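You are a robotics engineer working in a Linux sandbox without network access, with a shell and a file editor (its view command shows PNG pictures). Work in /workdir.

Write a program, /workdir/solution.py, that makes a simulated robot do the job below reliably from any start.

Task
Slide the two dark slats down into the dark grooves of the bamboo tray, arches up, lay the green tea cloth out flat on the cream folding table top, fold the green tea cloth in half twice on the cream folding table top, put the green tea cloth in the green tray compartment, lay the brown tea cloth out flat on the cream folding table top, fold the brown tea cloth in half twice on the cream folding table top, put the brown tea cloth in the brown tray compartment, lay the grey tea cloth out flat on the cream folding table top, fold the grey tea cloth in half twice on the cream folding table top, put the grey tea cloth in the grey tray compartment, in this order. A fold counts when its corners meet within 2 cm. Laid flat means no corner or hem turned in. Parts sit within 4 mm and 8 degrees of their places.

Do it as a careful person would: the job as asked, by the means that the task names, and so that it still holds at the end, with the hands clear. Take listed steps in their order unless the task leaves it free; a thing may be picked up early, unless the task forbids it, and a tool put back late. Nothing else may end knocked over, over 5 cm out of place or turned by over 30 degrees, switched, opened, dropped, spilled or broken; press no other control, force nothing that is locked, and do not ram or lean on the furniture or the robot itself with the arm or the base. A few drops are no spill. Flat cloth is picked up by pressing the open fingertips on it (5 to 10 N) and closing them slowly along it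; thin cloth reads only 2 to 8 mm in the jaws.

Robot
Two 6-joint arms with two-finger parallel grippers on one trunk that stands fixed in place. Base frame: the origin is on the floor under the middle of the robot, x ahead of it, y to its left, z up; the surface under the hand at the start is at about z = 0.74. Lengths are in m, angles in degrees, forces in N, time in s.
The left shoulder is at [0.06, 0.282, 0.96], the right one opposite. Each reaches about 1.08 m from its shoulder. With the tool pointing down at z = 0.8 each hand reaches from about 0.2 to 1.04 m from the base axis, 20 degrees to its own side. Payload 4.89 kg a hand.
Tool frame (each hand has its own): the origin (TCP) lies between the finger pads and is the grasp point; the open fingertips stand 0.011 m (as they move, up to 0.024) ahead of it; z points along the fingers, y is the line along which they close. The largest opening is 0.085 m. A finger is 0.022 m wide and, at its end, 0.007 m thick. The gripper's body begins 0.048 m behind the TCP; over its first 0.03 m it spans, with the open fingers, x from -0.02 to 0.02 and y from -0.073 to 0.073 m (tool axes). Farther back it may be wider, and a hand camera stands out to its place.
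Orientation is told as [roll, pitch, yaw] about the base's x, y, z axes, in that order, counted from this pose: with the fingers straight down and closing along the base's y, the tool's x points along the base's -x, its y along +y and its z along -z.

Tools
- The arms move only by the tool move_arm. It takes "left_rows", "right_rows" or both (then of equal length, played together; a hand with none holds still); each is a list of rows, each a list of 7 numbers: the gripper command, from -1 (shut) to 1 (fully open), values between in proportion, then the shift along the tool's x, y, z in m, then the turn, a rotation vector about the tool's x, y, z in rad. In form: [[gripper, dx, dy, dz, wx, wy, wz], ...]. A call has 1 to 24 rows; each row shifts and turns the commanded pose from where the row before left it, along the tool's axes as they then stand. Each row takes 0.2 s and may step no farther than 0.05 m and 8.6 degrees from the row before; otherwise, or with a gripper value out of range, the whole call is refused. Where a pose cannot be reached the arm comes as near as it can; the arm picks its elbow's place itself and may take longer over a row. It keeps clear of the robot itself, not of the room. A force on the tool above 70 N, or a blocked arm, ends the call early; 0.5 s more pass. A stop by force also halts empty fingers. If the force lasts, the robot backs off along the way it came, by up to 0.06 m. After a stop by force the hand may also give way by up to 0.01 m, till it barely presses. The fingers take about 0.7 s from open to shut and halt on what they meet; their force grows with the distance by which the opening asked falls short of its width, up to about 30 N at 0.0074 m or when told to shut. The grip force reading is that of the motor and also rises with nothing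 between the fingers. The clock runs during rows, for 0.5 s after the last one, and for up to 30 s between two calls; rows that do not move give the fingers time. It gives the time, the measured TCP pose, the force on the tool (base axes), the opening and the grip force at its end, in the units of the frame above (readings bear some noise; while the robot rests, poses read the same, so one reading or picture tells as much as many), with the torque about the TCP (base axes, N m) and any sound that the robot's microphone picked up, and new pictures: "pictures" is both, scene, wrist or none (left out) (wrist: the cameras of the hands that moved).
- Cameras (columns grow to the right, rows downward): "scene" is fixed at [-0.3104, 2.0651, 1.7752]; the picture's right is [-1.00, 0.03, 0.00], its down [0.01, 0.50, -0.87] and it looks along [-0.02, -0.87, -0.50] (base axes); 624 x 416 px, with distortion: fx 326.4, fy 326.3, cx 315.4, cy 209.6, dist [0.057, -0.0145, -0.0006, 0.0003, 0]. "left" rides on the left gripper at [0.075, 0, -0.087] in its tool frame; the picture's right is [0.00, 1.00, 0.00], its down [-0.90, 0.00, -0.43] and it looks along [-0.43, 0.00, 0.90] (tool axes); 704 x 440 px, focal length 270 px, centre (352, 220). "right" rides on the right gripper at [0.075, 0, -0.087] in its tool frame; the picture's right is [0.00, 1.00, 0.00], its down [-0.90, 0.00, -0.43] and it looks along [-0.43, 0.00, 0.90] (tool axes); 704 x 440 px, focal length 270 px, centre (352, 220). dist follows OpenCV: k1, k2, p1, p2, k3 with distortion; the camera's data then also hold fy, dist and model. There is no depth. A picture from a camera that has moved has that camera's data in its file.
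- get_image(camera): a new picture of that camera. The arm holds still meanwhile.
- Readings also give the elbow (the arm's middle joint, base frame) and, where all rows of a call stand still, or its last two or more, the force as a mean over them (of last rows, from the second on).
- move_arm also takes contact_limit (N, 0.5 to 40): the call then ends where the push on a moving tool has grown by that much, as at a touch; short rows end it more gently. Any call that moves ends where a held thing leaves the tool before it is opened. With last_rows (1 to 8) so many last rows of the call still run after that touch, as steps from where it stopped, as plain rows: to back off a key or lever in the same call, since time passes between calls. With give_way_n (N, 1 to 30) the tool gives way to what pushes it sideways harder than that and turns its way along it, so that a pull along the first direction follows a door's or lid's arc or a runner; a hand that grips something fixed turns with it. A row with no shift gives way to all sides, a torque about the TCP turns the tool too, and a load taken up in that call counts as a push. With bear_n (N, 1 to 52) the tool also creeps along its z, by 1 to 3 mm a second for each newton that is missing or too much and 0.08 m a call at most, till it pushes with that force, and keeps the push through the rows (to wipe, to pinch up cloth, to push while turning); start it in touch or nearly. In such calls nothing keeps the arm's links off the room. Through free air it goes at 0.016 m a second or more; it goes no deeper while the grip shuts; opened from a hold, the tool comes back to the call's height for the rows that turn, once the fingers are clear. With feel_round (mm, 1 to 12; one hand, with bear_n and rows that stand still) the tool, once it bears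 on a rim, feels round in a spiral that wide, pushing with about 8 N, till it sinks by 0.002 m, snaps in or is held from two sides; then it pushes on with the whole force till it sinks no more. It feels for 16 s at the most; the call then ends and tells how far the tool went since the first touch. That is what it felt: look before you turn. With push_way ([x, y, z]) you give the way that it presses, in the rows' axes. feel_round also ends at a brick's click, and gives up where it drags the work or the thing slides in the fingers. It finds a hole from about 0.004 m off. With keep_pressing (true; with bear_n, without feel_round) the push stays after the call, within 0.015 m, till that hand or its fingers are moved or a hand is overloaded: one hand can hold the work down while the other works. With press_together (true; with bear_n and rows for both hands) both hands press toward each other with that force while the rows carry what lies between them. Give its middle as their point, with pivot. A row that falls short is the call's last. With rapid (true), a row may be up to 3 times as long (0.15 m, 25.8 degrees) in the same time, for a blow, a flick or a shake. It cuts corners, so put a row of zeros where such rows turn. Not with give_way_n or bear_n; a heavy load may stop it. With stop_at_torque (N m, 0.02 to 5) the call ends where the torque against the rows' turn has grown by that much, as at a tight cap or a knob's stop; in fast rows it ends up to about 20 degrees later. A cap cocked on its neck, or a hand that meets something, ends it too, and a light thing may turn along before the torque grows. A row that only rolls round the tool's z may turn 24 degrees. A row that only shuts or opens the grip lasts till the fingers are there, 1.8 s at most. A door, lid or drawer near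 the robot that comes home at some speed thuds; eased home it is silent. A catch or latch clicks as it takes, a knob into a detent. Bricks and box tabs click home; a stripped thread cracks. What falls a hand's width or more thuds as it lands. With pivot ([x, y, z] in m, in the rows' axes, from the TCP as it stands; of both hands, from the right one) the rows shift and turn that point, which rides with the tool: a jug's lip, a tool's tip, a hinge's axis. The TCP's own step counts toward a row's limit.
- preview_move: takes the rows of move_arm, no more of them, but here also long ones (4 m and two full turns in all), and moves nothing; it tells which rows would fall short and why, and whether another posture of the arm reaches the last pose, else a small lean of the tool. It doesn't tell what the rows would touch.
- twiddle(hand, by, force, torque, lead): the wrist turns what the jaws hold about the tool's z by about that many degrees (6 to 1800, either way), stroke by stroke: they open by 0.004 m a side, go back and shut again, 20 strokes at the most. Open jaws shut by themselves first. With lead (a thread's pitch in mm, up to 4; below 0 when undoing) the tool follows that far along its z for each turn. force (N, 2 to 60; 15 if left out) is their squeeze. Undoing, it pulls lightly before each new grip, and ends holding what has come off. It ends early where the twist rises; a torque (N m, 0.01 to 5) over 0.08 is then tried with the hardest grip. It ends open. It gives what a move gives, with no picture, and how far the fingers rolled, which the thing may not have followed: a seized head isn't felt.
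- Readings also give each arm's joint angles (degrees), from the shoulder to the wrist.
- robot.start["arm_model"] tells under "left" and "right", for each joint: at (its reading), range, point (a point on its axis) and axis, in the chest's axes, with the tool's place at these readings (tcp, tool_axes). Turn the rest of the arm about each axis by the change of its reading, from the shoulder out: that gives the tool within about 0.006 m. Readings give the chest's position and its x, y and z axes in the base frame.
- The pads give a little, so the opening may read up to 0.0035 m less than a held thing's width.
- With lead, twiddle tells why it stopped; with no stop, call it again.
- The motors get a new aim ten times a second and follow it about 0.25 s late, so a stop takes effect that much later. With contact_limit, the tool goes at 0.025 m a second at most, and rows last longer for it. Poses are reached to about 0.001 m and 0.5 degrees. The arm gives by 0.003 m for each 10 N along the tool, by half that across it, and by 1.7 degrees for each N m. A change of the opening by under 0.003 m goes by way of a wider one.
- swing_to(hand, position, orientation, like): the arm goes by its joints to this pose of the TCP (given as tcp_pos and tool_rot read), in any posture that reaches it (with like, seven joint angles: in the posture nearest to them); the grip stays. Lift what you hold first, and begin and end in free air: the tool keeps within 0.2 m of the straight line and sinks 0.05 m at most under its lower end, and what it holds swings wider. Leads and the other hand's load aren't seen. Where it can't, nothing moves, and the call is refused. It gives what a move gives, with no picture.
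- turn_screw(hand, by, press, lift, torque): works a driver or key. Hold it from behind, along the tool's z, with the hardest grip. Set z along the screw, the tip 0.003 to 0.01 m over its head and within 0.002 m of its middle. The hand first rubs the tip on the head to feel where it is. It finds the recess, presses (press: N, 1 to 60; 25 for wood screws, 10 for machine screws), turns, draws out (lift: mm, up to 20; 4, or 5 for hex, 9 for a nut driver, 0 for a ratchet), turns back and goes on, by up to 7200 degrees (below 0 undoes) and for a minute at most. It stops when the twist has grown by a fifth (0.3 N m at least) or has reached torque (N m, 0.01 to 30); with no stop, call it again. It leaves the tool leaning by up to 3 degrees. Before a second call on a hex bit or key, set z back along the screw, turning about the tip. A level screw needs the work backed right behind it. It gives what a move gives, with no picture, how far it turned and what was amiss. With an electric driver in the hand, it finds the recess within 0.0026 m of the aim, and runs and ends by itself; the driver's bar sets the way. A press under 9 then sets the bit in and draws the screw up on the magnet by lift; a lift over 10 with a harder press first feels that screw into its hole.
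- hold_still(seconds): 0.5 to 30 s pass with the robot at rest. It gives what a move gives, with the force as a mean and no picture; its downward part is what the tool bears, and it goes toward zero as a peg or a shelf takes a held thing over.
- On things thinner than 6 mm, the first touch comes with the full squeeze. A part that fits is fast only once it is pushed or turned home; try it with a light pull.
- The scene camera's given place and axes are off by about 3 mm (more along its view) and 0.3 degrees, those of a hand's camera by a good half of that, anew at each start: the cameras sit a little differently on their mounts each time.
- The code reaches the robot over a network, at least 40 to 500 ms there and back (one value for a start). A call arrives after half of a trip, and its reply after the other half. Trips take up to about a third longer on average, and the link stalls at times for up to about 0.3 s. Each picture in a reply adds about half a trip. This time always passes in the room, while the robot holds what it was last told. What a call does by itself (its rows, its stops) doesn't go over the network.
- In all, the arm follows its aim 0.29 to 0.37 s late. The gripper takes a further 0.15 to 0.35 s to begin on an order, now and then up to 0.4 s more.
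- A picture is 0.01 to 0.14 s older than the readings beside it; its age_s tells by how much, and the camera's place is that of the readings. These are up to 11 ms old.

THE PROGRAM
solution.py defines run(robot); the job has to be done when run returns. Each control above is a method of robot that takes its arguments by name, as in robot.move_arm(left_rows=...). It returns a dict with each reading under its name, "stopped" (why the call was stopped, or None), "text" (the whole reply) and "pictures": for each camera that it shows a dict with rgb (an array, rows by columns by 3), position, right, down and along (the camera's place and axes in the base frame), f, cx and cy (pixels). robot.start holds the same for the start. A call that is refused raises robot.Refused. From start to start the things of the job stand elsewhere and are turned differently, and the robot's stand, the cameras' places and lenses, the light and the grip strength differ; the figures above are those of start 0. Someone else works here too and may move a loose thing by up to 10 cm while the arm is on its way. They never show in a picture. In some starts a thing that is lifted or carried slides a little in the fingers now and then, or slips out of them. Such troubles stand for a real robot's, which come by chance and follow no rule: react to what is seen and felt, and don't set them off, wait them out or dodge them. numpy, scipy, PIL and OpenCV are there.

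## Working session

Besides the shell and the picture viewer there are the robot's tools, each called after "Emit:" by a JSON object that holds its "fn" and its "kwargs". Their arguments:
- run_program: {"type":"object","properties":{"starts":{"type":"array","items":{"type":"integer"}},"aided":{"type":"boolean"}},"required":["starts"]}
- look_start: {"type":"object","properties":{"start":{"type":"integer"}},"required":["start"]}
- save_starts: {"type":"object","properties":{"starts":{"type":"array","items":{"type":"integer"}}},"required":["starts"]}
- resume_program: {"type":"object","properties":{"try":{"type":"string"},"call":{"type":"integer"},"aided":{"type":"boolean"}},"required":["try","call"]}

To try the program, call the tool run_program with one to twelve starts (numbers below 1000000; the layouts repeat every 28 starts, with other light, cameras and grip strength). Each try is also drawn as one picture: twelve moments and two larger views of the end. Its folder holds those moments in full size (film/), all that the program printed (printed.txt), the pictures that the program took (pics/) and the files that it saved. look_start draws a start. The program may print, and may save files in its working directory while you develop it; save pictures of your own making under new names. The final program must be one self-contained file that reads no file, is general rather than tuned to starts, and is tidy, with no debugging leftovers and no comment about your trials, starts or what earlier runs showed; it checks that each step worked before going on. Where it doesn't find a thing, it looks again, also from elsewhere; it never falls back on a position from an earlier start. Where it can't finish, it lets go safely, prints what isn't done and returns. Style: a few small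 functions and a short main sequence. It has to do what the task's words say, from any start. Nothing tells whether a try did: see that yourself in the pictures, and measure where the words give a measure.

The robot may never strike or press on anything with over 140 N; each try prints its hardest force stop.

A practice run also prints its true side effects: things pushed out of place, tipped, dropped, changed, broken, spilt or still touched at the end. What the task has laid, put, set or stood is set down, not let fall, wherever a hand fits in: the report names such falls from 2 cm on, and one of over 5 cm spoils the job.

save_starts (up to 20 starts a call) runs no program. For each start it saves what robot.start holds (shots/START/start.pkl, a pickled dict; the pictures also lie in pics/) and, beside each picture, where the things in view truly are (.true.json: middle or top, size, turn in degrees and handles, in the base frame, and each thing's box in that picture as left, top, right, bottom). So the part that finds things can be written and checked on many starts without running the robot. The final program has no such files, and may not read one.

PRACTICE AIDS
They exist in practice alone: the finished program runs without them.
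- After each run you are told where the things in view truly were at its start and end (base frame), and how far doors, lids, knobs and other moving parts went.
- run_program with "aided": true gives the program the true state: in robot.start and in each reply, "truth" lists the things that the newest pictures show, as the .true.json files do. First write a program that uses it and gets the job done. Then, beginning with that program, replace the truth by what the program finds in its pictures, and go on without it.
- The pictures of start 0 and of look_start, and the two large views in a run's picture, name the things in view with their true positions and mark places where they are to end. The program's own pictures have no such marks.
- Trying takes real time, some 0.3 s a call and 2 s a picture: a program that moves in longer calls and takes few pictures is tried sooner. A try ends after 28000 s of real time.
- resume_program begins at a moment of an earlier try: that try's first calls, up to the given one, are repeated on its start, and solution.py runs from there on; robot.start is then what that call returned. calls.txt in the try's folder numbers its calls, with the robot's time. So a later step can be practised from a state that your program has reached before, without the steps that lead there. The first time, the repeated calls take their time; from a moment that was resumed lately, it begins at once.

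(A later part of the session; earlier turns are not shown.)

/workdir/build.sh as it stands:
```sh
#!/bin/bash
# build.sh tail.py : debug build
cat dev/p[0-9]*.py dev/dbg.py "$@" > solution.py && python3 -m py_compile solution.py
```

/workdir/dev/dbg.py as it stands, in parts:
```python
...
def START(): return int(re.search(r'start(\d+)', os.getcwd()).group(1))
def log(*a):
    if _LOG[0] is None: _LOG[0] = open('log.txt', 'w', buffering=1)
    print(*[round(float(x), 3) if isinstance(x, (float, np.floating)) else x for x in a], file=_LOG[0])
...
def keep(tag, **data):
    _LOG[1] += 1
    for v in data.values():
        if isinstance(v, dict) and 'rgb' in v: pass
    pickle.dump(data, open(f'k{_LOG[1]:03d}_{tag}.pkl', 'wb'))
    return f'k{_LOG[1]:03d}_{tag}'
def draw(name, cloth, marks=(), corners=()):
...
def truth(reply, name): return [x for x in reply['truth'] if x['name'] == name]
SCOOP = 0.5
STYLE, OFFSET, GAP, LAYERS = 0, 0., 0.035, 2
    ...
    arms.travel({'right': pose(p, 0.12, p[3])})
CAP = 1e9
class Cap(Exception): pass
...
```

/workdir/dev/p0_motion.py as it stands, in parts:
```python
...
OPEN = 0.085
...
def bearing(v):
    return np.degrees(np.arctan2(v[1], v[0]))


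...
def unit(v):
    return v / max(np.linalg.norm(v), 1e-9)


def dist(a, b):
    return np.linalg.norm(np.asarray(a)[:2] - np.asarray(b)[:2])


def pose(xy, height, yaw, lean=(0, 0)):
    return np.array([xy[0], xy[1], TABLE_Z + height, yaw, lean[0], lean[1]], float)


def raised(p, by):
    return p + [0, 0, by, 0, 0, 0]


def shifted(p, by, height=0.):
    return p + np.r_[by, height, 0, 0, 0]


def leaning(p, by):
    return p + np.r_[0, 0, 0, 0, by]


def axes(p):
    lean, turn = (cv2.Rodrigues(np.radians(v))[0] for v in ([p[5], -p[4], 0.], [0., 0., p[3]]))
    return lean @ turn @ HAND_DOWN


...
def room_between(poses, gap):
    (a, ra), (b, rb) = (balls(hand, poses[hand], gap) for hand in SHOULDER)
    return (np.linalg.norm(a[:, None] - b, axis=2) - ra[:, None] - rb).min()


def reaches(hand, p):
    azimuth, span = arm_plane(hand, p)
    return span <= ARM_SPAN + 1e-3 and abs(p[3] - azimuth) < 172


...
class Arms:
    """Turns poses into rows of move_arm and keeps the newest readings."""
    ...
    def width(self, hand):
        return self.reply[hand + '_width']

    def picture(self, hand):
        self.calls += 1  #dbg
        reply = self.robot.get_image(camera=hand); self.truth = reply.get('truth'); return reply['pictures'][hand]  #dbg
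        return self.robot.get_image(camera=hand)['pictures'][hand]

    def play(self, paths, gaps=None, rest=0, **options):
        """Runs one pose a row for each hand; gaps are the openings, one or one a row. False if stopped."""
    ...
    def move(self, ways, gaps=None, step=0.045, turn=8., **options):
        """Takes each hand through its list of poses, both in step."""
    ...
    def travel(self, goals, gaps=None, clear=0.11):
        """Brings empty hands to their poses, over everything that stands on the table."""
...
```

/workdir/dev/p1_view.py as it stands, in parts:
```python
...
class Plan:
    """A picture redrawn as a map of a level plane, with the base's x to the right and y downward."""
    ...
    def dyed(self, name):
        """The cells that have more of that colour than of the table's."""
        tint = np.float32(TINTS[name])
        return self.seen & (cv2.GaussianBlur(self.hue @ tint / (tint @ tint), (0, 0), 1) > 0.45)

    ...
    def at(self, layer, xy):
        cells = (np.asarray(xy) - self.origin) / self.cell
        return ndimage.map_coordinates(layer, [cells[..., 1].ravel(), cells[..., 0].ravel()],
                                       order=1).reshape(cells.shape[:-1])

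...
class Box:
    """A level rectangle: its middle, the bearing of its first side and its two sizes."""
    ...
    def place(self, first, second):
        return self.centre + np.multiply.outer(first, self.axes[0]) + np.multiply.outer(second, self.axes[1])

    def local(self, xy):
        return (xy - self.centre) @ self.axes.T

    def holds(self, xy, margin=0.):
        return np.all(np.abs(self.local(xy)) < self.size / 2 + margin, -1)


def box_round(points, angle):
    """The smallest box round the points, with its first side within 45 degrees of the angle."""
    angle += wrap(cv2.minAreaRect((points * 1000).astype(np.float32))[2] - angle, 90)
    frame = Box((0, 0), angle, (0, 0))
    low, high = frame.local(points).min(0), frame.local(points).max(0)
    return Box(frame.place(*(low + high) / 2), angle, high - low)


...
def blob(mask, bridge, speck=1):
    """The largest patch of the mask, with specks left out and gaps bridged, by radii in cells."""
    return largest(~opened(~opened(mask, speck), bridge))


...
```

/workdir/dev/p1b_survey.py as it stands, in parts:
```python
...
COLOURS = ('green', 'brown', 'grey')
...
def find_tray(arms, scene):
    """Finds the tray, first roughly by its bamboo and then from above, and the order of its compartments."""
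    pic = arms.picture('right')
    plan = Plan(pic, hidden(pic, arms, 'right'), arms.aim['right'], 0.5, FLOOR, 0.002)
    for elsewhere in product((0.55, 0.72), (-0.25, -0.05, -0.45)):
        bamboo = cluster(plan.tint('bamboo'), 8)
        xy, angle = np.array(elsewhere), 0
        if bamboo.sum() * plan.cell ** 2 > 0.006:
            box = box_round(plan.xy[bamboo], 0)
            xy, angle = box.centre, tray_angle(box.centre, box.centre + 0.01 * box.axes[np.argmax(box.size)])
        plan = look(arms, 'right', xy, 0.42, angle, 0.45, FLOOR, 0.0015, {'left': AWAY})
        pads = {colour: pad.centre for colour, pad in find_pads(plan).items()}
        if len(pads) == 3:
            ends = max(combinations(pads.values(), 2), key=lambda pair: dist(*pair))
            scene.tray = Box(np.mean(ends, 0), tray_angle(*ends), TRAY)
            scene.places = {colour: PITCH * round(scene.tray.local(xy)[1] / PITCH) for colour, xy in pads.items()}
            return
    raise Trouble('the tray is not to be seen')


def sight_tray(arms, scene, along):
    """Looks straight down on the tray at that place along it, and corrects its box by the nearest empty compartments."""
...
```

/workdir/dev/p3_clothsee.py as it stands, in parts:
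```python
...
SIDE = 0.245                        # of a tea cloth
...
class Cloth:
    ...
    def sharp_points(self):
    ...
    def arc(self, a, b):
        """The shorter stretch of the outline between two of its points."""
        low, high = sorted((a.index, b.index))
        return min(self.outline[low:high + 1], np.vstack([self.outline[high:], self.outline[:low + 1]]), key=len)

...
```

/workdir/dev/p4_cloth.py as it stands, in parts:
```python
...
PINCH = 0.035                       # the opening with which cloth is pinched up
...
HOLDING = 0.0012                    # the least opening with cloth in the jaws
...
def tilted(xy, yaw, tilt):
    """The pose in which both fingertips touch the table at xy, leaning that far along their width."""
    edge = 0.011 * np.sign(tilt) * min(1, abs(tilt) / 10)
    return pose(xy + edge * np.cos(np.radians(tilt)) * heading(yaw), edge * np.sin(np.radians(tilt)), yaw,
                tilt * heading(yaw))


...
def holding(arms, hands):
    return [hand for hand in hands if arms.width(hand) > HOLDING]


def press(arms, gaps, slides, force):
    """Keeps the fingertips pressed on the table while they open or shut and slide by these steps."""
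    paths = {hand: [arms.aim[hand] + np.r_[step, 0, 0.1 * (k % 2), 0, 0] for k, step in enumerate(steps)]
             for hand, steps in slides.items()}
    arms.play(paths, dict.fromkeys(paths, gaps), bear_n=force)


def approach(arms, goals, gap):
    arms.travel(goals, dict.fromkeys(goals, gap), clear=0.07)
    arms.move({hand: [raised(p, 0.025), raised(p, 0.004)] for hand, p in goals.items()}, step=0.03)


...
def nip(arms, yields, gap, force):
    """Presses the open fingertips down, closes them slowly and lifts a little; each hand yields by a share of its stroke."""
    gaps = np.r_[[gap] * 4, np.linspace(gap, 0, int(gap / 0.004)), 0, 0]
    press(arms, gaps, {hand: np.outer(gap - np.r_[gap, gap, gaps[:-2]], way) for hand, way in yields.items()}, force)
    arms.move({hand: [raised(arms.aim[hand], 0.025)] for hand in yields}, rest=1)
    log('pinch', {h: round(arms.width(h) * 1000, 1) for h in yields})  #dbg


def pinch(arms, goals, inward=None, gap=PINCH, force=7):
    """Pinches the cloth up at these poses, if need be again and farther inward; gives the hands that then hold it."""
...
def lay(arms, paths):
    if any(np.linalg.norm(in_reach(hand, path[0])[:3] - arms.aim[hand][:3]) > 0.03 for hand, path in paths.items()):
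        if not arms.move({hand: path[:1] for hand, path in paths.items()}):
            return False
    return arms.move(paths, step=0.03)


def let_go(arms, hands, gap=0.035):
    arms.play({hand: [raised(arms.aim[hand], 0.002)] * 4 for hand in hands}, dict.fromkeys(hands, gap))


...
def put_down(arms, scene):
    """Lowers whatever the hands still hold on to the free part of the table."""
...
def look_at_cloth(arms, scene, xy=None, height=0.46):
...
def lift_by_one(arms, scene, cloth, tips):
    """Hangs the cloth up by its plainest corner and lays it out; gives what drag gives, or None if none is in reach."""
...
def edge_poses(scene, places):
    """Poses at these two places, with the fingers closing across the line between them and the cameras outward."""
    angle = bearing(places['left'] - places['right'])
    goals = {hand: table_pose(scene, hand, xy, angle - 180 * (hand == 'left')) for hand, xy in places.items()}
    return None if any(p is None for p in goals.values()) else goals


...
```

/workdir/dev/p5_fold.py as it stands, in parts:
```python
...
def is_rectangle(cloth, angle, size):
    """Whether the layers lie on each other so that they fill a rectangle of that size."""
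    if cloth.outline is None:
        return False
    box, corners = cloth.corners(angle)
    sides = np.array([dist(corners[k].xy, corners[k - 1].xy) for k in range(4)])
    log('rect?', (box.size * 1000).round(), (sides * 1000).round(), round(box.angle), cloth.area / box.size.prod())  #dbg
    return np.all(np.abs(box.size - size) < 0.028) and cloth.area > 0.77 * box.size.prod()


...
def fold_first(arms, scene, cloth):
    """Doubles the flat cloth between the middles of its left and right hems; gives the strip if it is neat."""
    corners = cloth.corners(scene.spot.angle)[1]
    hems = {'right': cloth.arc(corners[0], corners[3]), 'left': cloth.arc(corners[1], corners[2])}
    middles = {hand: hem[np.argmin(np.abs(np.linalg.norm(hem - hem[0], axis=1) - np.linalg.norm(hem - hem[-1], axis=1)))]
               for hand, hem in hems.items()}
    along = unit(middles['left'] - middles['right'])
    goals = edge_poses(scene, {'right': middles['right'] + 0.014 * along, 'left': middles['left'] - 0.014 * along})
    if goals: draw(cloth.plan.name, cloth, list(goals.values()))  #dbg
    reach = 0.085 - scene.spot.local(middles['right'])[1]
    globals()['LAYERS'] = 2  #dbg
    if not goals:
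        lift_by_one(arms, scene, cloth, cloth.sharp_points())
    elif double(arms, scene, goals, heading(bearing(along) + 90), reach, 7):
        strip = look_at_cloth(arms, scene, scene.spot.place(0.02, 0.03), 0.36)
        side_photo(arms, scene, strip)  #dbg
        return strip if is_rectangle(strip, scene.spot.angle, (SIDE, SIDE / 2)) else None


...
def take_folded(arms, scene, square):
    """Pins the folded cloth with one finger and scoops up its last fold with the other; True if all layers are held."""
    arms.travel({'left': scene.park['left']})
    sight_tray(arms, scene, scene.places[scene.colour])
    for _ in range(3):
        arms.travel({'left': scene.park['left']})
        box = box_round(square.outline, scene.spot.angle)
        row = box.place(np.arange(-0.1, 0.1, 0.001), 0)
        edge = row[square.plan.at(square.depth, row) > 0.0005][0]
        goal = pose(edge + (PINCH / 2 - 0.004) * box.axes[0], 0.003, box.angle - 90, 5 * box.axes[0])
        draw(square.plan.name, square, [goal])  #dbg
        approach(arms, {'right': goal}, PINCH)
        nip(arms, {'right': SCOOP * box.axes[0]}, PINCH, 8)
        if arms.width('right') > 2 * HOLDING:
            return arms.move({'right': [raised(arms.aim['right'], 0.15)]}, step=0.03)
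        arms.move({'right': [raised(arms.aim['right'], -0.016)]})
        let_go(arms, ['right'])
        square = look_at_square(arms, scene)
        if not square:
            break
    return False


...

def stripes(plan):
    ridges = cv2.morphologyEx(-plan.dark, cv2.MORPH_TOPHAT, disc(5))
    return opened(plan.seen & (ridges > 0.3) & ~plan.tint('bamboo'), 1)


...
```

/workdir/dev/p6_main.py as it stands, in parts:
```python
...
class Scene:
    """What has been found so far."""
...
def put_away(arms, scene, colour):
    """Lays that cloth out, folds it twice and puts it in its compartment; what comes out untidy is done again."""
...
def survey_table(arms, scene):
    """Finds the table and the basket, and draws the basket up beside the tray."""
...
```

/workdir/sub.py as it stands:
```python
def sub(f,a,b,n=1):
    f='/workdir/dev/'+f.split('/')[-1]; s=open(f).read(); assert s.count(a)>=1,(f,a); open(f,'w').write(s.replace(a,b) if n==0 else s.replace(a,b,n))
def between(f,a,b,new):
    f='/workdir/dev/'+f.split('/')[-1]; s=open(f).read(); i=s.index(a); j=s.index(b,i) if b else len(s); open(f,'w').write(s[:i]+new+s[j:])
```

```bash
cd /workdir; cp -r dev dev_bak10; cat > /tmp/new5.py <<'E'


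# ---------------------------------------------------------------- folding

def is_rectangle(cloth, angle, size):
    """Whether the layers lie on each other so that they fill a rectangle of that size."""
    if cloth.outline is None:
        return False
    box, corners = cloth.corners(angle)
    sides = np.array([dist(corners[k].xy, corners[k - 1].xy) for k in range(4)])
    log('rect?', (box.size * 1000).round(), (sides * 1000).round(), round(box.angle), cloth.area / box.size.prod())  #dbg
    return np.all(np.abs(box.size - size) < 0.028) and cloth.area > 0.77 * box.size.prod()


def carried(p, old, new):
    """The pose that is to the new box as p is to the old one."""
    return np.r_[new.place(*old.local(p[:2])), p[2], p[3] + new.angle - old.angle, old.axes @ p[4:] @ new.axes]


def stepped(goals, old, new, steps):
    """Each hand's poses at these (forward, height, lean) from its place in the new box."""
    return {hand: [leaning(shifted(carried(p, old, new), forward * new.axes[0], height), lean * new.axes[0])
                   for forward, height, lean in steps] for hand, p in goals.items()}


def hang_over_edge(arms, scene, goals, old, new, length):
    """Lifts the pinched cloth till it hangs, and lowers its hem beyond the table's front edge, before the new box."""
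    out = new.place(scene.table.size[1] / 2 + 0.035 - scene.table.local(new.centre)[1], 0)
    frames = [Box(old.centre + share * (out - old.centre), old.angle + share * (new.angle - old.angle), old.size)
              for share in np.linspace(0, 1, 4)]
    ways = {hand: [raised(carried(p, old, frame), length + 0.025) for frame in frames] for hand, p in goals.items()}
    return arms.move({hand: way + [raised(way[-1], -0.025 - length / 2)] for hand, way in ways.items()}, step=0.035)


def double(arms, scene, goals, line, place, force):
    """Lifts the cloth by its fold line till both halves hang, and draws it on to the table with that line at the place."""
    new = Box(place, scene.spot.angle + 90, line.size)
    if len(pinch(arms, goals, force=force)) < len(goals) or not hang_over_edge(arms, scene, goals, line, new, 0.11):
        return False
    observe(arms, scene, goals, 'hang')  #dbg
    if not arms.move(stepped(goals, line, new, ((0.1, 0.045, 25), (0.04, 0.02, 43), (0.018, 0.01, 43), (0, 0.008, 43))), step=0.03):
        return False
    observe(arms, scene, goals, 'laid')  #dbg
    if len(holding(arms, goals)) < len(goals):
        return False
    arms.play(stepped(goals, line, new, [(0.005 * k, 0.008 + 0.005 * k, 43) for k in (0.3, 0.7, 1, 1, 1)]), dict.fromkeys(goals, 0.014))
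    return arms.move(stepped(goals, line, new, ((-0.03, 0.013, 43), (-0.04, 0.033, 43))), step=0.01)


def fold_first(arms, scene, cloth):
    """Doubles the flat cloth between the middles of its left and right hems; gives the strip if it is neat."""
    corners = cloth.corners(scene.spot.angle)[1]
    hems = {'right': cloth.arc(corners[0], corners[3]), 'left': cloth.arc(corners[1], corners[2])}
    middles = {hand: hem[np.argmin(np.abs(np.linalg.norm(hem - hem[0], axis=1) - np.linalg.norm(hem - hem[-1], axis=1)))]
               for hand, hem in hems.items()}
    along = unit(middles['left'] - middles['right'])
    line = Box((middles['left'] + middles['right']) / 2, bearing(along) + 90, (SIDE, SIDE))
    goals = edge_poses(scene, {'right': middles['right'] + 0.014 * along, 'left': middles['left'] - 0.014 * along})
    if goals: draw(cloth.plan.name, cloth, list(goals.values()))  #dbg
    if not goals:
        lift_by_one(arms, scene, cloth, cloth.sharp_points())
    elif double(arms, scene, goals, line, scene.spot.place(0.01, -0.02), 7):
        strip = look_at_cloth(arms, scene, scene.spot.place(0.01, 0.04), 0.36)
        return strip if is_rectangle(strip, scene.spot.angle, (SIDE, SIDE / 2)) else None
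    put_down(arms, scene)


def open_corner(points):
    """The corner of the box round those of the points that lie far along the first axis and far back along the second."""
    near = points[np.linalg.norm(points - points[np.argmax(points @ (1, -1))], axis=1) < 0.025]
    return np.array([near[:, 0].max(), near[:, 1].min()])


def sight_lower_end(arms, scene, frame, corner):
    """The frame shifted so that this corner in it is at the open corner of the half that lies on the table."""
    pic = arms.picture('left')
    covered = np.zeros(pic['rgb'].shape[:2], np.uint8)
    covered[250:] = 1
    plan = Plan(pic, covered, frame.place(*corner), 0.08, 0.004)
    ahead = frame.local(plan.xy)[..., 0] > frame.local(arms.aim['left'][:2])[0] + 0.025
    cells = blob(plan.dyed(scene.colour) & ahead & scene.table.holds(plan.xy, -0.004), 5, 2)
    name = keep('lower', pic=pic, cov=np.packbits(covered), args=(frame.place(*corner), 0.08, 0.004, 0.001), frame=vars(frame), corner=corner)  #dbg
    if cells.sum() < 200:
        log(name, 'lower none')  #dbg
        return frame
    miss = open_corner(frame.local(plan.xy[cells])) - corner
    log(name, 'lower', (miss * 1000).round(1))  #dbg
    return Box(frame.place(*np.clip(miss, -0.035, 0.035)), frame.angle, frame.size)


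def fold_over(arms, scene, goals, line, corner):
    """Hangs the strip by its end, lays its lower half on the table and swings the held end back on to the other one."""
    new = Box(scene.spot.place(-0.01, 0.087), scene.spot.angle + 90, line.size)
    if len(pinch(arms, goals, force=10)) < len(goals) or not hang_over_edge(arms, scene, goals, line, new, 0.2):
        return False
    observe(arms, scene, goals, 'hang')  #dbg
    for steps in (((0.07, 0.085, 0), (-0.137, 0.06, 0), (-0.102, 0.075, 0), (-0.067, 0.078, 0)),
                  ((-0.037, 0.062, 0), (-0.019, 0.036, 0), (-0.012, 0.022, 0))):
        if not arms.move(stepped(goals, line, new, steps), step=0.025, rest=1):
            return False
        new = sight_lower_end(arms, scene, new, corner)
        observe(arms, scene, goals, 'swing')  #dbg
    arms.move(stepped(goals, line, new, ((-0.013, 0.02, 0), (-PINCH / 2, 0.006, 0))), step=0.008, rest=1)
    sight_lower_end(arms, scene, new, corner); observe(arms, scene, goals, 'down')  #dbg
    gaps = np.r_[0, 0, 0, np.linspace(0, PINCH + 0.004, 8)[1:], [PINCH + 0.004] * 2]
    press(arms, gaps, dict.fromkeys(goals, np.outer(np.r_[0, 0, gaps[:-2]] / 2, new.axes[0])), 2.5)
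    observe(arms, scene, goals, 'open')  #dbg
    return True


def fold_second(arms, scene, strip):
    """Doubles the strip across its middle; gives the square if it is neat."""
    box, corners = strip.corners(scene.spot.angle)
    angle = bearing(corners[1].xy + corners[2].xy - corners[0].xy - corners[3].xy)
    line = Box(np.mean([tip.xy for tip in corners], 0), angle + 180, box.size)
    if METHOD:
        row = line.place(np.arange(0.16, 0, -0.001), 0)
        line.centre = row[strip.plan.at(strip.depth, row) > 0.0005][0] - (0.0155 + PINCH / 2) * line.axes[0]
    row = line.place(0, np.arange(-0.1, 0.1, 0.001))
    row = row[strip.plan.at(strip.depth, row) > 0.009]
    line.centre = row.mean(0)
    goals = {'left': tilted(line.centre, angle - 90, 0)}
    for lean in range(6, 40, 2) if METHOD == 2 else ():
        goals = {'right': tilted(row[-4], angle + 90, 0), 'left': tilted(row[2], angle - 90, lean)}
        if room_between(goals, PINCH + 0.004) > 0.017:
            break
    draw(strip.plan.name, strip, list(goals.values())); log('room', [reaches(h, p) for h, p in goals.items()])  #dbg
    if (fold_over(arms, scene, goals, line, open_corner(line.local(strip.outline))) if METHOD
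            else double(arms, scene, goals, line, scene.spot.place(-0.01, 0), 10)):
        return look_at_square(arms, scene)
    put_down(arms, scene)


def look_at_square(arms, scene):
    square = look_at_cloth(arms, scene, scene.spot.place(0.01, 0.07), 0.28)
    side_photo(arms, scene, square)  #dbg
    return square if is_rectangle(square, scene.spot.angle, (SIDE / 2, SIDE / 2)) or square.outline is not None else None


def take_folded(arms, scene, square):
    """Pins the folded cloth with one finger and scoops up its last fold with the other; True if all layers are held."""
    arms.travel({'left': scene.park['left']})
    sight_tray(arms, scene, scene.places[scene.colour])
    for _ in range(3):
        arms.travel({'left': scene.park['left']})
        box = box_round(square.outline, scene.spot.angle + 90)
        row = box.place(np.arange(-0.1, 0.1, 0.001), 0)
        edge = row[square.plan.at(square.depth, row) > 0.0005][0]
        goal = pose(edge + (PINCH / 2 - 0.004) * box.axes[0], 0.003, box.angle - 90, 5 * box.axes[0])
        draw(square.plan.name, square, [goal])  #dbg
        approach(arms, {'right': goal}, PINCH)
        nip(arms, {'right': 0.5 * box.axes[0]}, PINCH, 8)
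        if arms.width('right') > 2 * HOLDING:
            return arms.move({'right': [raised(arms.aim['right'], 0.15)]}, step=0.03)
        arms.move({'right': [raised(arms.aim['right'], -0.016)]})
        let_go(arms, ['right'])
        square = look_at_square(arms, scene)
        if not square:
            break
    return False


def put_in_tray(arms, scene):
    """Draws the hanging square over the tray's rim into its compartment, with the fingers trailing."""
    tray, along = scene.tray, scene.places[scene.colour]
    path = [pose(tray.place(across, along), height, tray.angle - 90, lean * tray.axes[0]) for across, height, lean in
            ((0.125, 0.15, 0), (0.08, 0.11, 7), (0.025, 0.07, 13), (-0.02, 0.038, 20), (-0.037, 0.024, 20), (-0.035, 0.016, 20))]
    if lay(arms, {'right': path}) and holding(arms, ['right']):
        let_go(arms, ['right'], 0.018)
        arms.move({'right': [shifted(path[-1], -0.015 * tray.axes[0], 0.02)]}, step=0.01)
    put_down(arms, scene)


E
python3 - <<'E'
s=open('/workdir/dev/p5_fold.py').read(); tail=s[s.index('def stripes(plan)'):]
open('/workdir/dev/p5_fold.py','w').write(open('/tmp/new5.py').read()+tail)
s=open('/workdir/dev/dbg.py').read(); a=s.index('SCOOP = 0.5'); b=s.index('CAP = 1e9')
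s=s[:a]+'''METHOD = 0
def observe(arms, scene, goals, tag):
    if len(goals) == 1:
        if tag == 'hang':
            p = pose(scene.spot.place(-0.125, 0.07), 0.075, scene.spot.angle, 45 * scene.spot.axes[0])
            arms.move({'right': [raised(p, 0.03), p]}, {'right': OPEN}, step=0.07, turn=17, rapid=True, rest=2)
        else: log(keep('obs_' + tag, pic=arms.picture('right')))
    if tag in ('hang', 'laid', 'open') and (len(goals) == 1 or dist(*goals.values()) < 0.15): log(keep('own_' + tag, pic=arms.picture('left')))
def side_photo(arms, scene, sq):
    if sq.outline is None: return
    box = box_round(sq.outline, 45)
    if box.size[0] > 0.18: return
    p = pose(box.place(box.size[0] / 2 - 0.015, 0.025), 0.05, box.angle - 180, -45 * box.axes[0])
    arms.travel({'left': p}, {'left': OPEN}, clear=0.08); arms.move({'left': [p]}, rest=1); log(keep('side', pic=arms.picture('left'), box=vars(box)))
'''+s[b:]
open('/workdir/dev/dbg.py','w').write(s)
E
cat > dev/e17.py <<'E'

ORDER = list(range(237, 249))

def run(robot):
    global CAP, METHOD, is_in_tray, is_flat
    A = Arms(robot); sc = Scene(); n = ORDER.index(START()) if START() in ORDER else 1
    CAP = 800; log(time.ctime())
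    real, flat = is_in_tray, is_flat
    is_in_tray = lambda *a: real(*a) or True
    is_flat = lambda cloth, angle, slack: flat(cloth, angle, min(1, 0.5 + 2 * slack))
    find_tray(A, sc)
    try:
        survey_table(A, sc)
        for k, colour in enumerate(COLOURS):
            METHOD = (n + k) % 3
            log('VARIANT', METHOD, 0)
            if A.reply['time_s'] < 700: put_away(A, sc, colour)
    except (Cap, Trouble) as e:
        log('END', repr(e)); print(repr(e))
    log(time.ctime())
E
./build.sh dev/e17.py; cat faketest.py; cat fake2.py | head -80
```

```text
import sys; sys.path.insert(0,'/workdir')
import fake, solution as S, numpy as np, cv2, os, re
st=int(sys.argv[1])
R=fake.Fake(st); T=R.start['truth']
tr=[t for t in T if 'tray' in t['name']]
bk=[t for t in T if t['name']=='brown tea cloth'][0]
ty=[t for t in T if t['name'].endswith('tray')][0]
tray=S.Box(ty.get('centre',ty.get('top')),45,S.TRAY)
W={'basket':S.Box(bk.get('centre',bk.get('top')),45,S.BASKET),'cloth':None,'sc':None,'n':0,'in':[]}
h=.1225
SH={'kite':[(-.045,-.21),(-.1,-.11),(.045,.12),(.07,-.16)],'tri':[(-h,-h),(-h,h),(h,-h)],'near':[(-h,-h),(-h,h),(.07,h),(h,.07),(h,-h)],'flat':[(-h,-h),(-h,h),(h,h),(h,-h)],
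    'half':[(-h,-.04),(-h,.08),(h,.08),(h,-.04)],'quarter':[(-.08,-.04),(-.08,.08),(.04,.08),(.04,-.04)]}
COL={'green':(42,62,48),'brown':(72,49,41),'grey':(74,78,87)}
front=W['basket'].place(0,0.28)
def pic(p):
    im=np.full((440,704,3),50,np.uint8)
    q=lambda B,pts,z:[S.project(p,np.array([[*B.place(*x),z] for x in pts])).astype(np.int32)]
    rect=lambda a,b,u=0,v=0:[(u-a,v-b),(u-a,v+b),(u+a,v+b),(u+a,v-b)]
    F=S.Box(front,45,(1,1))
    for u in np.arange(-.6,.6,.05):
        for v in np.arange(-.665,0,.05):
            if (np.array([*F.place(u,v),.74])-p['position'])@p['along']>0.1: cv2.fillPoly(im,q(F,rect(.026,.025,u,v),.74),(160,160,160))
    if (np.array([*tray.centre,.74])-p['position'])@p['along']>0.15:
        cv2.fillPoly(im,q(tray,rect(.091,.251),.747),(170,140,87))
        for v,c in((.165,'green'),(0,'brown'),(-.165,'grey')):
            cv2.fillPoly(im,q(tray,rect(.0725,.0675,0,v),.747),COL[c])
            if c in W['in']:
                for k in(-.04,.012): cv2.fillPoly(im,q(tray,rect(.06,.002,0,v+k),.747),(150,150,150))
    B=W['basket']; cv2.fillPoly(im,q(B,rect(.0775,.26),.775),(62,85,112))
    for v,c in((.17,'green'),(0,'brown'),(-.17,'grey')):
        if c not in W['in'] and not (W['cloth'] and W['sc'].colour==c): cv2.fillPoly(im,q(B,rect(.06,.06,0,v),.76),COL[c])
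    if W['cloth']:
        B=W['sc'].spot; m=cv2.fillPoly(np.zeros((440,704),np.uint8),q(B,SH[W['cloth']],.742),1); c=np.zeros_like(im); c[:]=COL[W['sc'].colour]
        for v in np.linspace(-.104,.104,5): cv2.fillPoly(c,q(B,rect(.125,.002,0,v),.742),(150,150,150))
        im[m>0]=c[m>0]
    return im
R.pic=pic
def after(name,f):
    g=getattr(S,name)
    def w(*a,**k):
        r=g(*a,**k); W['sc']=a[1]; f(*a); return r
    setattr(S,name,w)
g0=S.find_basket
def fb(A,sc,xy):
    if sc.basket: W['basket']=sc.basket
    return g0(A,sc,xy)
S.find_basket=fb
after('fetch',lambda *a:W.update(cloth='kite'))
after('lift_by_one',lambda *a:W.update(cloth='kite'))
after('lift_by_two',lambda *a:W.update(cloth={'kite':'tri','tri':'near','near':'flat','flat':'flat'}[W['cloth']]))
after('double',lambda *a:W.update(cloth={'flat':'half','half':'quarter'}[W['cloth']]))
after('put_in_tray',lambda *a:(W.update(cloth=None),W['in'].append(a[1].colour)))
S.seat_slats=lambda *a:None
w0=R.move_arm
def mv(**k):
    r=w0(**k)
    if W['cloth']=='quarter' and r['right_width']<0.003: r['right_width']=0.003
    return r
R.move_arm=mv
S.run(R)
import sys; sys.path.insert(0,'/workdir')
import fake, solution as S, numpy as np, cv2, pickle, glob
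# replay the nearest saved picture of run 015
st=0; R=fake.Fake(st)
P=[pickle.load(open(f,'rb'))['pic'] for f in sorted(glob.glob(f'/workdir/runs/015_start{st}/k*.pkl')) if not any(k in f for k in('held','over','down'))]+[R.start['pictures']['right']]
R.pic=lambda p:None
g=R.get_image
def gi(camera):
    p=g(camera)['pictures'][camera]; return {'pictures':{camera:min(P,key=lambda q:np.linalg.norm(q['position']-p['position']))}}
R.get_image=gi
m=R.move_arm
def ma(**k):
    r=m(**k); r['right_width']=max(r['right_width'],0.005)
    if 'bear_n' in k: r['right_tcp_pos'][2]-=0.014
    return r
R.move_arm=ma
S.run(R)
```

```bash
cd /workdir; sed -i "s/^after('put_in_tray'/after('fold_over',lambda *a:W.update(cloth='quarter'))\nafter('put_in_tray'/" faketest.py; for s in 3 9 20; do rm -rf /tmp/f; mkdir -p /tmp/f/000_start237; cd /tmp/f/000_start237; python3 /workdir/faketest.py $s 2>&1 | tail -5; grep -c . log.txt; grep -E "ROOM|room|lower|FOLDED|PLACED|END" log.txt | cut -c1-200; done; awk '/^VARIANT 2/{v=1} v&&/^rect/{p=1} p{print} p&&/^PLACED/{exit}' log.txt | cut -c1-170
```

```text
    r=w0(**k)
  File "/workdir/fake.py", line 22, in move_arm
    assert np.linalg.norm(w[1:4])<=0.05*f and np.degrees(np.linalg.norm(w[4:]))<=8.6*f and abs(w[0])<=1,w
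           ^^^^^^^^^^^^^^^^^^^^^^^^^^^^^^^^^^^^^^^^^^^^^^^^^^^^^^^^^^^^^^^^^^^^^^^^^^^^^^^^^^^^^^^^^^^^
AssertionError: [-0.6705882352941177, 0.004124613943398806, 0.009362246114809998, 0.0021050350058347037, 0.4815705941777365, -0.18696426969648924, 0.07364718439914451]
116
    r=w0(**k)
  File "/workdir/fake.py", line 22, in move_arm
    assert np.linalg.norm(w[1:4])<=0.05*f and np.degrees(np.linalg.norm(w[4:]))<=8.6*f and abs(w[0])<=1,w
           ^^^^^^^^^^^^^^^^^^^^^^^^^^^^^^^^^^^^^^^^^^^^^^^^^^^^^^^^^^^^^^^^^^^^^^^^^^^^^^^^^^^^^^^^^^^^
AssertionError: [-0.6705882352941177, 0.0052772237190748935, 0.01005553997121727, 0.002667147159881201, 0.5104080128992621, -0.24275312000873736, 0.09562299695965301]
116
477
  #57 t110 n12 3.3/0s L 0.590 0.307 h0.256 y-44 l0 w2.0 R 0.478 0.194 h0.256 y-44 l0 w2.0 ROOM -0.001
room [np.True_]
FOLDED True True 228.6
PLACED 259.1
  #177 t361 n12 3.3/0s L 0.591 0.307 h0.256 y-45 l0 w2.0 R 0.478 0.194 h0.256 y-45 l0 w2.0 ROOM -0.000
room [np.True_]
k031_lower lower [-39.6 -61.5]
k033_lower lower [ -5.7 -37.5]
k035_lower lower [ 0.  -2.8]
FOLDED True True 486.1
PLACED 516.8
  #304 t620 n12 3.3/0s L 0.590 0.307 h0.256 y-44 l0 w2.0 R 0.478 0.194 h0.256 y-44 l0 w2.0 ROOM -0.001
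room [np.True_, np.True_]
  #347 t723 n22 5.3/0s R 0.433 0.277 h0.100 y45 l0 w2.0 L 0.494 0.338 h0.103 y-135 l14 w2.0 ROOM -0.020
  #349 t728 n17 4.3/0s R 0.580 0.130 h0.078 y45 l0 w2.0 L 0.641 0.191 h0.081 y-135 l14 w2.0 ROOM -0.017
k053_lower lower [-41. -70.]
  #351 t730 n6 2.1/0s R 0.591 0.169 h0.022 y45 l0 w2.0 L 0.652 0.230 h0.025 y-135 l14 w2.0 ROOM -0.000
k054_lower lower [ -6.4 -38.9]
  #353 t732 n8 2.5/0s R 0.624 0.186 h0.006 y45 l0 w2.0 L 0.685 0.247 h0.009 y-135 l14 w2.0 ROOM -0.003
k055_lower lower [ 0.  -4.2]
  #355 t736 n12 3.3/0s R 0.610 0.199 h0.006 y45 l0 w39.0 L 0.671 0.260 h0.009 y-135 l14 w39.0 ROOM -0.004
  #357 t737 n3 1.5/0s L 0.671 0.260 h0.110 y-135 l14 w39.0 R 0.610 0.199 h0.110 y45 l0 w39.0 ROOM -0.005
FOLDED True True 742.7
PLACED 774.2
rect? [245. 121.] [117. 244. 117. 245.] 45 0.998
room [np.True_, np.True_]
  #343 t712 n8 2.5/0s R 0.592 0.075 h0.070 y135 l0 w35.0 L 0.531 0.136 h0.070 y-45 l14 w35.0
  #344 t713 n3 1.5/0s R 0.592 0.075 h0.004 y135 l0 w35.0 L 0.531 0.136 h0.007 y-45 l14 w35.0
  #345 t717 n14 3.7/0s R 0.592 0.075 h0.004 y135 l0 w2.0 L 0.531 0.136 h0.007 y-45 l14 w2.0
  #346 t718 n2 1.3/0s R 0.592 0.075 h0.029 y135 l0 w2.0 L 0.531 0.136 h0.032 y-45 l14 w2.0
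pinch {'right': 2.0, 'left': 2.0}
  #347 t723 n22 5.3/0s R 0.433 0.277 h0.100 y45 l0 w2.0 L 0.494 0.338 h0.103 y-135 l14 w2.0 ROOM -0.020
k052_own_hang
  #349 t728 n17 4.3/0s R 0.580 0.130 h0.078 y45 l0 w2.0 L 0.641 0.191 h0.081 y-135 l14 w2.0 ROOM -0.017
k053_lower lower [-41. -70.]
  #351 t730 n6 2.1/0s R 0.591 0.169 h0.022 y45 l0 w2.0 L 0.652 0.230 h0.025 y-135 l14 w2.0 ROOM -0.000
k054_lower lower [ -6.4 -38.9]
  #353 t732 n8 2.5/0s R 0.624 0.186 h0.006 y45 l0 w2.0 L 0.685 0.247 h0.009 y-135 l14 w2.0 ROOM -0.003
k055_lower lower [ 0.  -4.2]
  #355 t736 n12 3.3/0s R 0.610 0.199 h0.006 y45 l0 w39.0 L 0.671 0.260 h0.009 y-135 l14 w39.0 ROOM -0.004
k056_own_open
  #357 t737 n3 1.5/0s L 0.671 0.260 h0.110 y-135 l14 w39.0 R 0.610 0.199 h0.110 y45 l0 w39.0 ROOM -0.005
  #358 t739 n7 2.3/0s L 0.554 0.175 h0.158 y-135 l10 w85.0 R 0.480 -0.112 h0.130 y45 l0 w39.0
k057_left area 0.241
  #360 t741 n6 2.1/0s L 0.621 0.207 h0.080 y-135 l45 w85.0
  #361 t743 n2 1.3/0s L 0.621 0.207 h0.050 y-135 l45 w85.0
k058_side
rect? [120. 120.] [117. 119. 116. 120.] 45 1.001
FOLDED True True 742.7
  #363 t744 n2 1.3/0s L 0.621 0.207 h0.110 y-135 l45 w85.0
  #364 t746 n6 2.1/0s L 0.656 0.419 h0.220 y-135 l0 w85.0
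  #365 t748 n6 2.1/0s R 0.718 -0.235 h0.138 y45 l10 w85.0
k059_right tray 2 [ 564.407 -158.479] 45.05
  #367 t750 n3 1.5/0s L 0.656 0.419 h0.220 y-135 l0 w85.0
  #368 t752 n8 2.5/0s R 0.640 0.125 h0.070 y45 l5 w35.0
  #369 t754 n3 1.5/0s R 0.640 0.125 h0.007 y45 l5 w35.0
  #370 t757 n14 3.7/0s R 0.627 0.137 h0.007 y45 l5 w3.0
  #371 t759 n2 1.3/0s R 0.627 0.137 h0.032 y45 l5 w3.0
pinch {'right': 3.0}
  #372 t761 n6 2.1/0s R 0.627 0.137 h0.182 y45 l5 w3.0
  #373 t764 n12 3.3/0s R 0.769 -0.187 h0.150 y-45 l0 w3.0
  #374 t767 n11 3.1/0s R 0.656 -0.300 h0.016 y-45 l20 w3.0
  #375 t769 n4 1.7/0s R 0.656 -0.300 h0.018 y-45 l20 w18.0
  #376 t770 n3 1.5/0s R 0.646 -0.310 h0.036 y-45 l20 w18.0
  #377 t772 n2 1.3/0s R 0.646 -0.310 h0.110 y-45 l20 w18.0
  #378 t774 n8 2.5/0s R 0.720 -0.236 h0.138 y45 l10 w85.0
k060_right intray 1249 0.935 0
PLACED 774.2
```

```bash
cd /workdir; python3 - <<'E'
import sys; sys.path.insert(0,'/workdir')
from sub import sub, between
f='p5_fold.py'
between(f,'def double(','def fold_first(','''def double(arms, scene, goals, line, new, force):
    """Lifts the cloth by its fold line till both halves hang, and draws it down on to the table with that line at the new box."""
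    if len(pinch(arms, goals, force=force)) < len(goals):
        return False
    if len(goals) == 1:
        hang_over_edge(arms, scene, goals, line, new, 0.11)
        observe(arms, scene, goals, 'hang')  #dbg
        slope = ((0.1, 0.045, 25), (0.04, 0.02, 43))
    else:
        arms.move({hand: [raised(p, 0.135)] for hand, p in goals.items()}, step=0.03)
        arms.move(stepped(goals, line, new, [(0.205, 0.135, 0)]))
        slope = ((0.14, 0.095, 10), (0.09, 0.06, 25), (0.05, 0.028, 43))
    if not arms.move(stepped(goals, line, new, slope + ((0.02, 0.011, 43), (0, 0.008, 43))), step=0.03):
        return False
    observe(arms, scene, goals, 'laid')  #dbg
    if len(holding(arms, goals)) < len(goals):
        return False
    arms.play({hand: [shifted(arms.aim[hand], 0.005 * k * new.axes[0], 0.005 * k) for k in (0.3, 0.7, 1, 1, 1)] for hand in goals},
              dict.fromkeys(goals, 0.014))
    return arms.move(stepped(goals, line, new, ((-0.03, 0.013, 43), (-0.04, 0.033, 43))), step=0.01)


''')
sub(f,"bearing(along) + 90, (SIDE, SIDE))","bearing(along) - 90, (SIDE, SIDE))")
sub(f,"double(arms, scene, goals, line, scene.spot.place(0.01, -0.02), 7)","double(arms, scene, goals, line, Box(scene.spot.place(0.01, 0.105), scene.spot.angle - 90, line.size), 7)")
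sub(f,"those of the points that lie far along the first axis and far back along the second","those of the points that lie far out along both axes")
sub(f,"points @ (1, -1))","points.sum(1))")
sub(f,"np.array([near[:, 0].max(), near[:, 1].min()])","near.max(0)")
sub(f,"pic = arms.picture('left')","pic = arms.picture('right')")
sub(f,"frame.local(arms.aim['left'][:2])","frame.local(arms.aim['right'][:2])")
sub(f,"scene.spot.place(-0.01, 0.087)","scene.spot.place(-0.06, 0.087)")
between(f,"    goals = {'left': tilted(line.centre","    draw(strip.plan.name",'''    goals = {'right': tilted(line.centre, angle + 90, 0)}
    for lean in range(6, 40, 2) if METHOD == 2 else ():
        goals = {'right': tilted(row[-6], angle + 90, 0), 'left': tilted(row[3], angle - 90, lean)}
        front = Box(scene.spot.place(-0.06, 0.23), scene.spot.angle + 90, line.size)
        if min(room_between(goals, PINCH), room_between({hand: raised(carried(p, line, front), 0.1) for hand, p in goals.items()}, 0) + 0.012) > 0.017:
            break
''')
sub(f,"double(arms, scene, goals, line, scene.spot.place(-0.01, 0), 10)","double(arms, scene, goals, line, Box(scene.spot.place(-0.06, 0), scene.spot.angle + 90, line.size), 10)")
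sub(f,"scene.spot.place(0.01, 0.07), 0.28","scene.spot.place(-0.045, 0.07), 0.28")
sub(f,"    goals = {'right': tilted(line.centre, angle + 90, 0)}\n","    goals = {'right': tilted(line.centre, angle + 90, 0)}\n    if METHOD < 2: arms.travel({'left': pose(scene.spot.place(0.15, 0.07), 0.13, scene.spot.angle - 180)})\n")
between('dbg.py','def observe(','CAP = 1e9','''def observe(arms, scene, goals, tag):
    if len(goals) == 1:
        if tag == 'hang':
            p = pose(scene.spot.place(0.05, 0.07), 0.055, scene.spot.angle - 180, -45 * scene.spot.axes[0])
            arms.move({'left': [p]}, {'left': OPEN}, step=0.07, turn=17, rapid=True, rest=2)
        else: log(keep('obs_' + tag, pic=arms.picture('left')))
    if tag in ('hang', 'laid', 'open') and (len(goals) == 1 or dist(*goals.values()) < 0.15): log(keep('own_' + tag, pic=arms.picture('right')))
def side_photo(arms, scene, sq):
    if sq.outline is None: return
    box = box_round(sq.outline, 45)
    if box.size[1] > 0.18: return
    p = pose(box.place(-0.025, box.size[1] / 2 - 0.015), 0.045, box.angle - 90, -45 * box.axes[1])
    arms.travel({'left': p}, {'left': OPEN}, clear=0.08); arms.move({'left': [p]}, rest=1); log(keep('front', pic=arms.picture('left'), box=vars(box)))
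    arms.travel({'left': scene.park['left']})
    p = pose(box.place(-box.size[0] / 2 + 0.02, 0.025), 0.062, box.angle, 45 * box.axes[0])
    arms.travel({'right': p}, {'right': OPEN}, clear=0.09); arms.move({'right': [p]}, rest=1); log(keep('side', pic=arms.picture('right'), box=vars(box)))
''')
E
./build.sh dev/e17.py; sed -i "s/'half':\[[^]]*\]/'half':[(-h+.01,-.02),(-h+.01,.105),(h+.01,.105),(h+.01,-.02)]/; s/'quarter':\[[^]]*\]/'quarter':[(-.12,0),(-.12,.12),(0,.12),(0,0)]/" faketest.py;  for s in 3 9 20 5 14; do rm -rf /tmp/f; mkdir -p /tmp/f/000_start237; cd /tmp/f/000_start237; python3 /workdir/faketest.py $s 2>&1 | tail -5; grep -c . log.txt; grep -E "ROOM|room|lower|END" log.txt | cut -c1-200; done; awk '/^VARIANT 1/{v=1} v&&/^FLAT/{p=1} p{print} p&&/^FOLDED/{exit}' log.txt | cut -c1-170
```

```text
501
room [np.True_]
room [np.True_]
k033_lower lower [-21.3  -7.5]
k035_lower lower [0.7 0.1]
k037_lower lower [-0.  -0.6]
room [np.True_, np.True_]
k056_lower lower [-21.3  -6.8]
k057_lower lower [-0.  -0.6]
k058_lower lower [-0.   0.2]
500
room [np.True_]
  #104 t217 n19 4.7/0s R 0.597 0.193 h0.055 y45 l0 w2.0 ROOM -0.004
room [np.True_]
k033_lower lower [-21.2  -7.8]
k035_lower lower [ 0.  -0.7]
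k037_lower lower [0.  0.7]
room [np.True_, np.True_]
k056_lower lower [-21.2  -7.8]
k057_lower lower [0.7 0.7]
k058_lower lower [ 0. -0.]
498
  #57 t110 n12 3.3/0s L 0.590 0.307 h0.256 y-44 l0 w2.0 R 0.478 0.194 h0.256 y-44 l0 w2.0 ROOM -0.001
room [np.True_]
  #102 t214 n19 4.7/0s R 0.432 0.276 h0.055 y45 l0 w2.0 ROOM -0.014
  #184 t370 n12 3.3/0s L 0.591 0.307 h0.256 y-45 l0 w2.0 R 0.478 0.194 h0.256 y-45 l0 w2.0 ROOM -0.000
room [np.True_]
k032_lower lower [-21.2  -7.8]
k034_lower lower [ 0.7 -0.7]
k036_lower lower [-0.7  0.7]
  #318 t636 n12 3.3/0s L 0.590 0.307 h0.256 y-44 l0 w2.0 R 0.478 0.194 h0.256 y-44 l0 w2.0 ROOM -0.001
room [np.True_, np.True_]
k055_lower lower [-21.2  -7.8]
k056_lower lower [0.7 0.7]
k057_lower lower [-0.  0.]
500
room [np.True_]
  #103 t217 n19 4.7/0s R 0.544 0.233 h0.055 y45 l0 w2.0 ROOM -0.008
room [np.True_]
k032_lower lower [-21.2  -7.8]
k034_lower lower [ 0.7 -0.7]
k036_lower lower [-0.7  0.7]
room [np.True_, np.True_]
k055_lower lower [-21.2  -7.8]
k056_lower lower [0.7 0.7]
k057_lower lower [ 0. -0.]
492
  #51 t100 n12 3.3/0s L 0.664 0.318 h0.256 y-44 l0 w2.0 R 0.552 0.206 h0.256 y-44 l0 w2.0 ROOM -0.002
room [np.True_]
  #96 t204 n19 4.7/0s R 0.506 0.287 h0.055 y45 l0 w2.0 ROOM -0.015
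  #178 t360 n12 3.3/0s L 0.664 0.319 h0.256 y-45 l0 w2.0 R 0.552 0.206 h0.256 y-45 l0 w2.0 ROOM -0.002
room [np.True_]
k032_lower lower [-21.2  -7.8]
k034_lower lower [ 0.7 -0.7]
k036_lower lower [-0.7  0.7]
  #312 t627 n12 3.3/0s L 0.664 0.318 h0.256 y-44 l0 w2.0 R 0.552 0.206 h0.256 y-44 l0 w2.0 ROOM -0.002
room [np.True_, np.True_]
k055_lower lower [-21.2  -7.8]
k056_lower lower [0.7 0.7]
k057_lower lower [-0.  0.]
FLAT 425.5
  #206 t428 n7 2.3/0s R 0.634 0.095 h0.070 y45 l0 w35.0 L 0.783 0.245 h0.070 y-135 l0 w35.0
  #207 t429 n3 1.5/0s R 0.634 0.095 h0.004 y45 l0 w35.0 L 0.783 0.245 h0.004 y-135 l0 w35.0
  #208 t433 n14 3.7/0s R 0.634 0.095 h0.004 y45 l0 w2.0 L 0.783 0.245 h0.004 y-135 l0 w2.0
  #209 t434 n2 1.3/0s R 0.634 0.095 h0.029 y45 l0 w2.0 L 0.783 0.245 h0.029 y-135 l0 w2.0
pinch {'right': 2.0, 'left': 2.0}
  #210 t436 n4 1.7/0s R 0.634 0.095 h0.135 y45 l0 w2.0 L 0.783 0.245 h0.135 y-135 l0 w2.0
  #211 t438 n3 1.5/0s R 0.712 0.030 h0.135 y45 l0 w2.0 L 0.862 0.180 h0.135 y-135 l0 w2.0
  #212 t441 n12 3.3/0s R 0.567 0.175 h0.008 y45 l43 w2.0 L 0.717 0.325 h0.008 y-135 l43 w2.0
  #213 t443 n5 1.9/0s R 0.571 0.172 h0.013 y45 l43 w14.0 L 0.720 0.322 h0.013 y-135 l43 w14.0
  #214 t445 n7 2.3/0s R 0.539 0.204 h0.033 y45 l43 w14.0 L 0.688 0.353 h0.033 y-135 l43 w14.0
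  #215 t446 n2 1.3/0s L 0.688 0.353 h0.110 y-135 l43 w14.0 R 0.539 0.204 h0.110 y45 l43 w14.0
  #216 t449 n7 2.3/0s L 0.649 0.166 h0.238 y-135 l10 w85.0 R 0.554 -0.100 h0.130 y45 l0 w14.0
k030_left area 0.495
rect? [245. 125.] [118. 244. 122. 244.] 45 0.97
  #218 t451 n6 2.1/0s L 0.766 0.325 h0.130 y-135 l0 w85.0
room [np.True_]
  #219 t453 n8 2.5/0s R 0.625 0.142 h0.070 y136 l0 w35.0
  #220 t455 n3 1.5/0s R 0.625 0.142 h0.004 y136 l0 w35.0
  #221 t458 n14 3.7/0s R 0.625 0.142 h0.004 y136 l0 w2.0
  #222 t460 n2 1.3/0s R 0.625 0.142 h0.029 y136 l0 w2.0
pinch {'right': 2.0}
  #223 t465 n22 5.3/0s R 0.506 0.287 h0.100 y45 l0 w2.0
  #224 t467 n5 1.9/0s L 0.695 0.254 h0.055 y-135 l45 w85.0
k031_own_hang
  #226 t471 n17 4.3/0s R 0.652 0.141 h0.078 y45 l0 w2.0
k032_lower lower [-21.2  -7.8]
k033_obs_swing
  #229 t473 n5 1.9/0s R 0.634 0.170 h0.022 y45 l0 w2.0
k034_lower lower [ 0.7 -0.7]
k035_obs_swing
  #232 t475 n4 1.7/0s R 0.638 0.167 h0.006 y45 l0 w2.0
k036_lower lower [-0.7  0.7]
k037_obs_down
  #235 t478 n12 3.3/0s R 0.624 0.181 h0.006 y45 l0 w39.0
k038_obs_open
k039_own_open
  #238 t480 n3 1.5/0s L 0.695 0.254 h0.110 y-135 l45 w85.0 R 0.624 0.181 h0.110 y45 l0 w39.0
  #239 t482 n7 2.3/0s L 0.589 0.148 h0.158 y-135 l10 w85.0 R 0.554 -0.100 h0.130 y45 l0 w39.0
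k040_left area 0.235
  #241 t484 n8 2.5/0s L 0.574 0.184 h0.080 y-45 l45 w85.0
  #242 t486 n2 1.3/0s L 0.574 0.184 h0.045 y-45 l45 w85.0
k041_front
  #244 t487 n2 1.3/0s L 0.574 0.184 h0.110 y-45 l45 w85.0
  #245 t490 n8 2.5/0s L 0.730 0.431 h0.220 y-135 l0 w85.0
  #246 t492 n6 2.1/0s R 0.577 0.160 h0.090 y45 l45 w85.0
  #247 t493 n2 1.3/0s R 0.577 0.160 h0.062 y45 l45 w85.0
k042_side
rect? [120. 118.] [114. 119. 115. 119.] 45 1.0
FOLDED True True 492.9
```

```bash
cd /workdir; python3 - <<'E'
import sys; sys.path.insert(0,'/workdir')
from sub import sub, between
sub('p5_fold.py',"pose(scene.spot.place(0.15, 0.07), 0.13, scene.spot.angle - 180)","pose(scene.spot.place(0.2, 0.07), 0.13, scene.spot.angle - 180)")
E
./build.sh dev/e17.py;  for s in 20 14 ; do rm -rf /tmp/f; mkdir -p /tmp/f/000_start237; cd /tmp/f/000_start237; python3 /workdir/faketest.py $s 2>&1 | tail -5; grep -E "ROOM|END" log.txt | cut -c1-200; done
```

```text
  #57 t110 n12 3.3/0s L 0.590 0.307 h0.256 y-44 l0 w2.0 R 0.478 0.194 h0.256 y-44 l0 w2.0 ROOM -0.001
  #184 t370 n12 3.3/0s L 0.591 0.307 h0.256 y-45 l0 w2.0 R 0.478 0.194 h0.256 y-45 l0 w2.0 ROOM -0.000
  #318 t636 n12 3.3/0s L 0.590 0.307 h0.256 y-44 l0 w2.0 R 0.478 0.194 h0.256 y-44 l0 w2.0 ROOM -0.001
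  #51 t100 n12 3.3/0s L 0.664 0.318 h0.256 y-44 l0 w2.0 R 0.552 0.206 h0.256 y-44 l0 w2.0 ROOM -0.002
  #178 t360 n12 3.3/0s L 0.664 0.319 h0.256 y-45 l0 w2.0 R 0.552 0.206 h0.256 y-45 l0 w2.0 ROOM -0.002
  #312 t627 n12 3.3/0s L 0.664 0.318 h0.256 y-44 l0 w2.0 R 0.552 0.206 h0.256 y-44 l0 w2.0 ROOM -0.002
```

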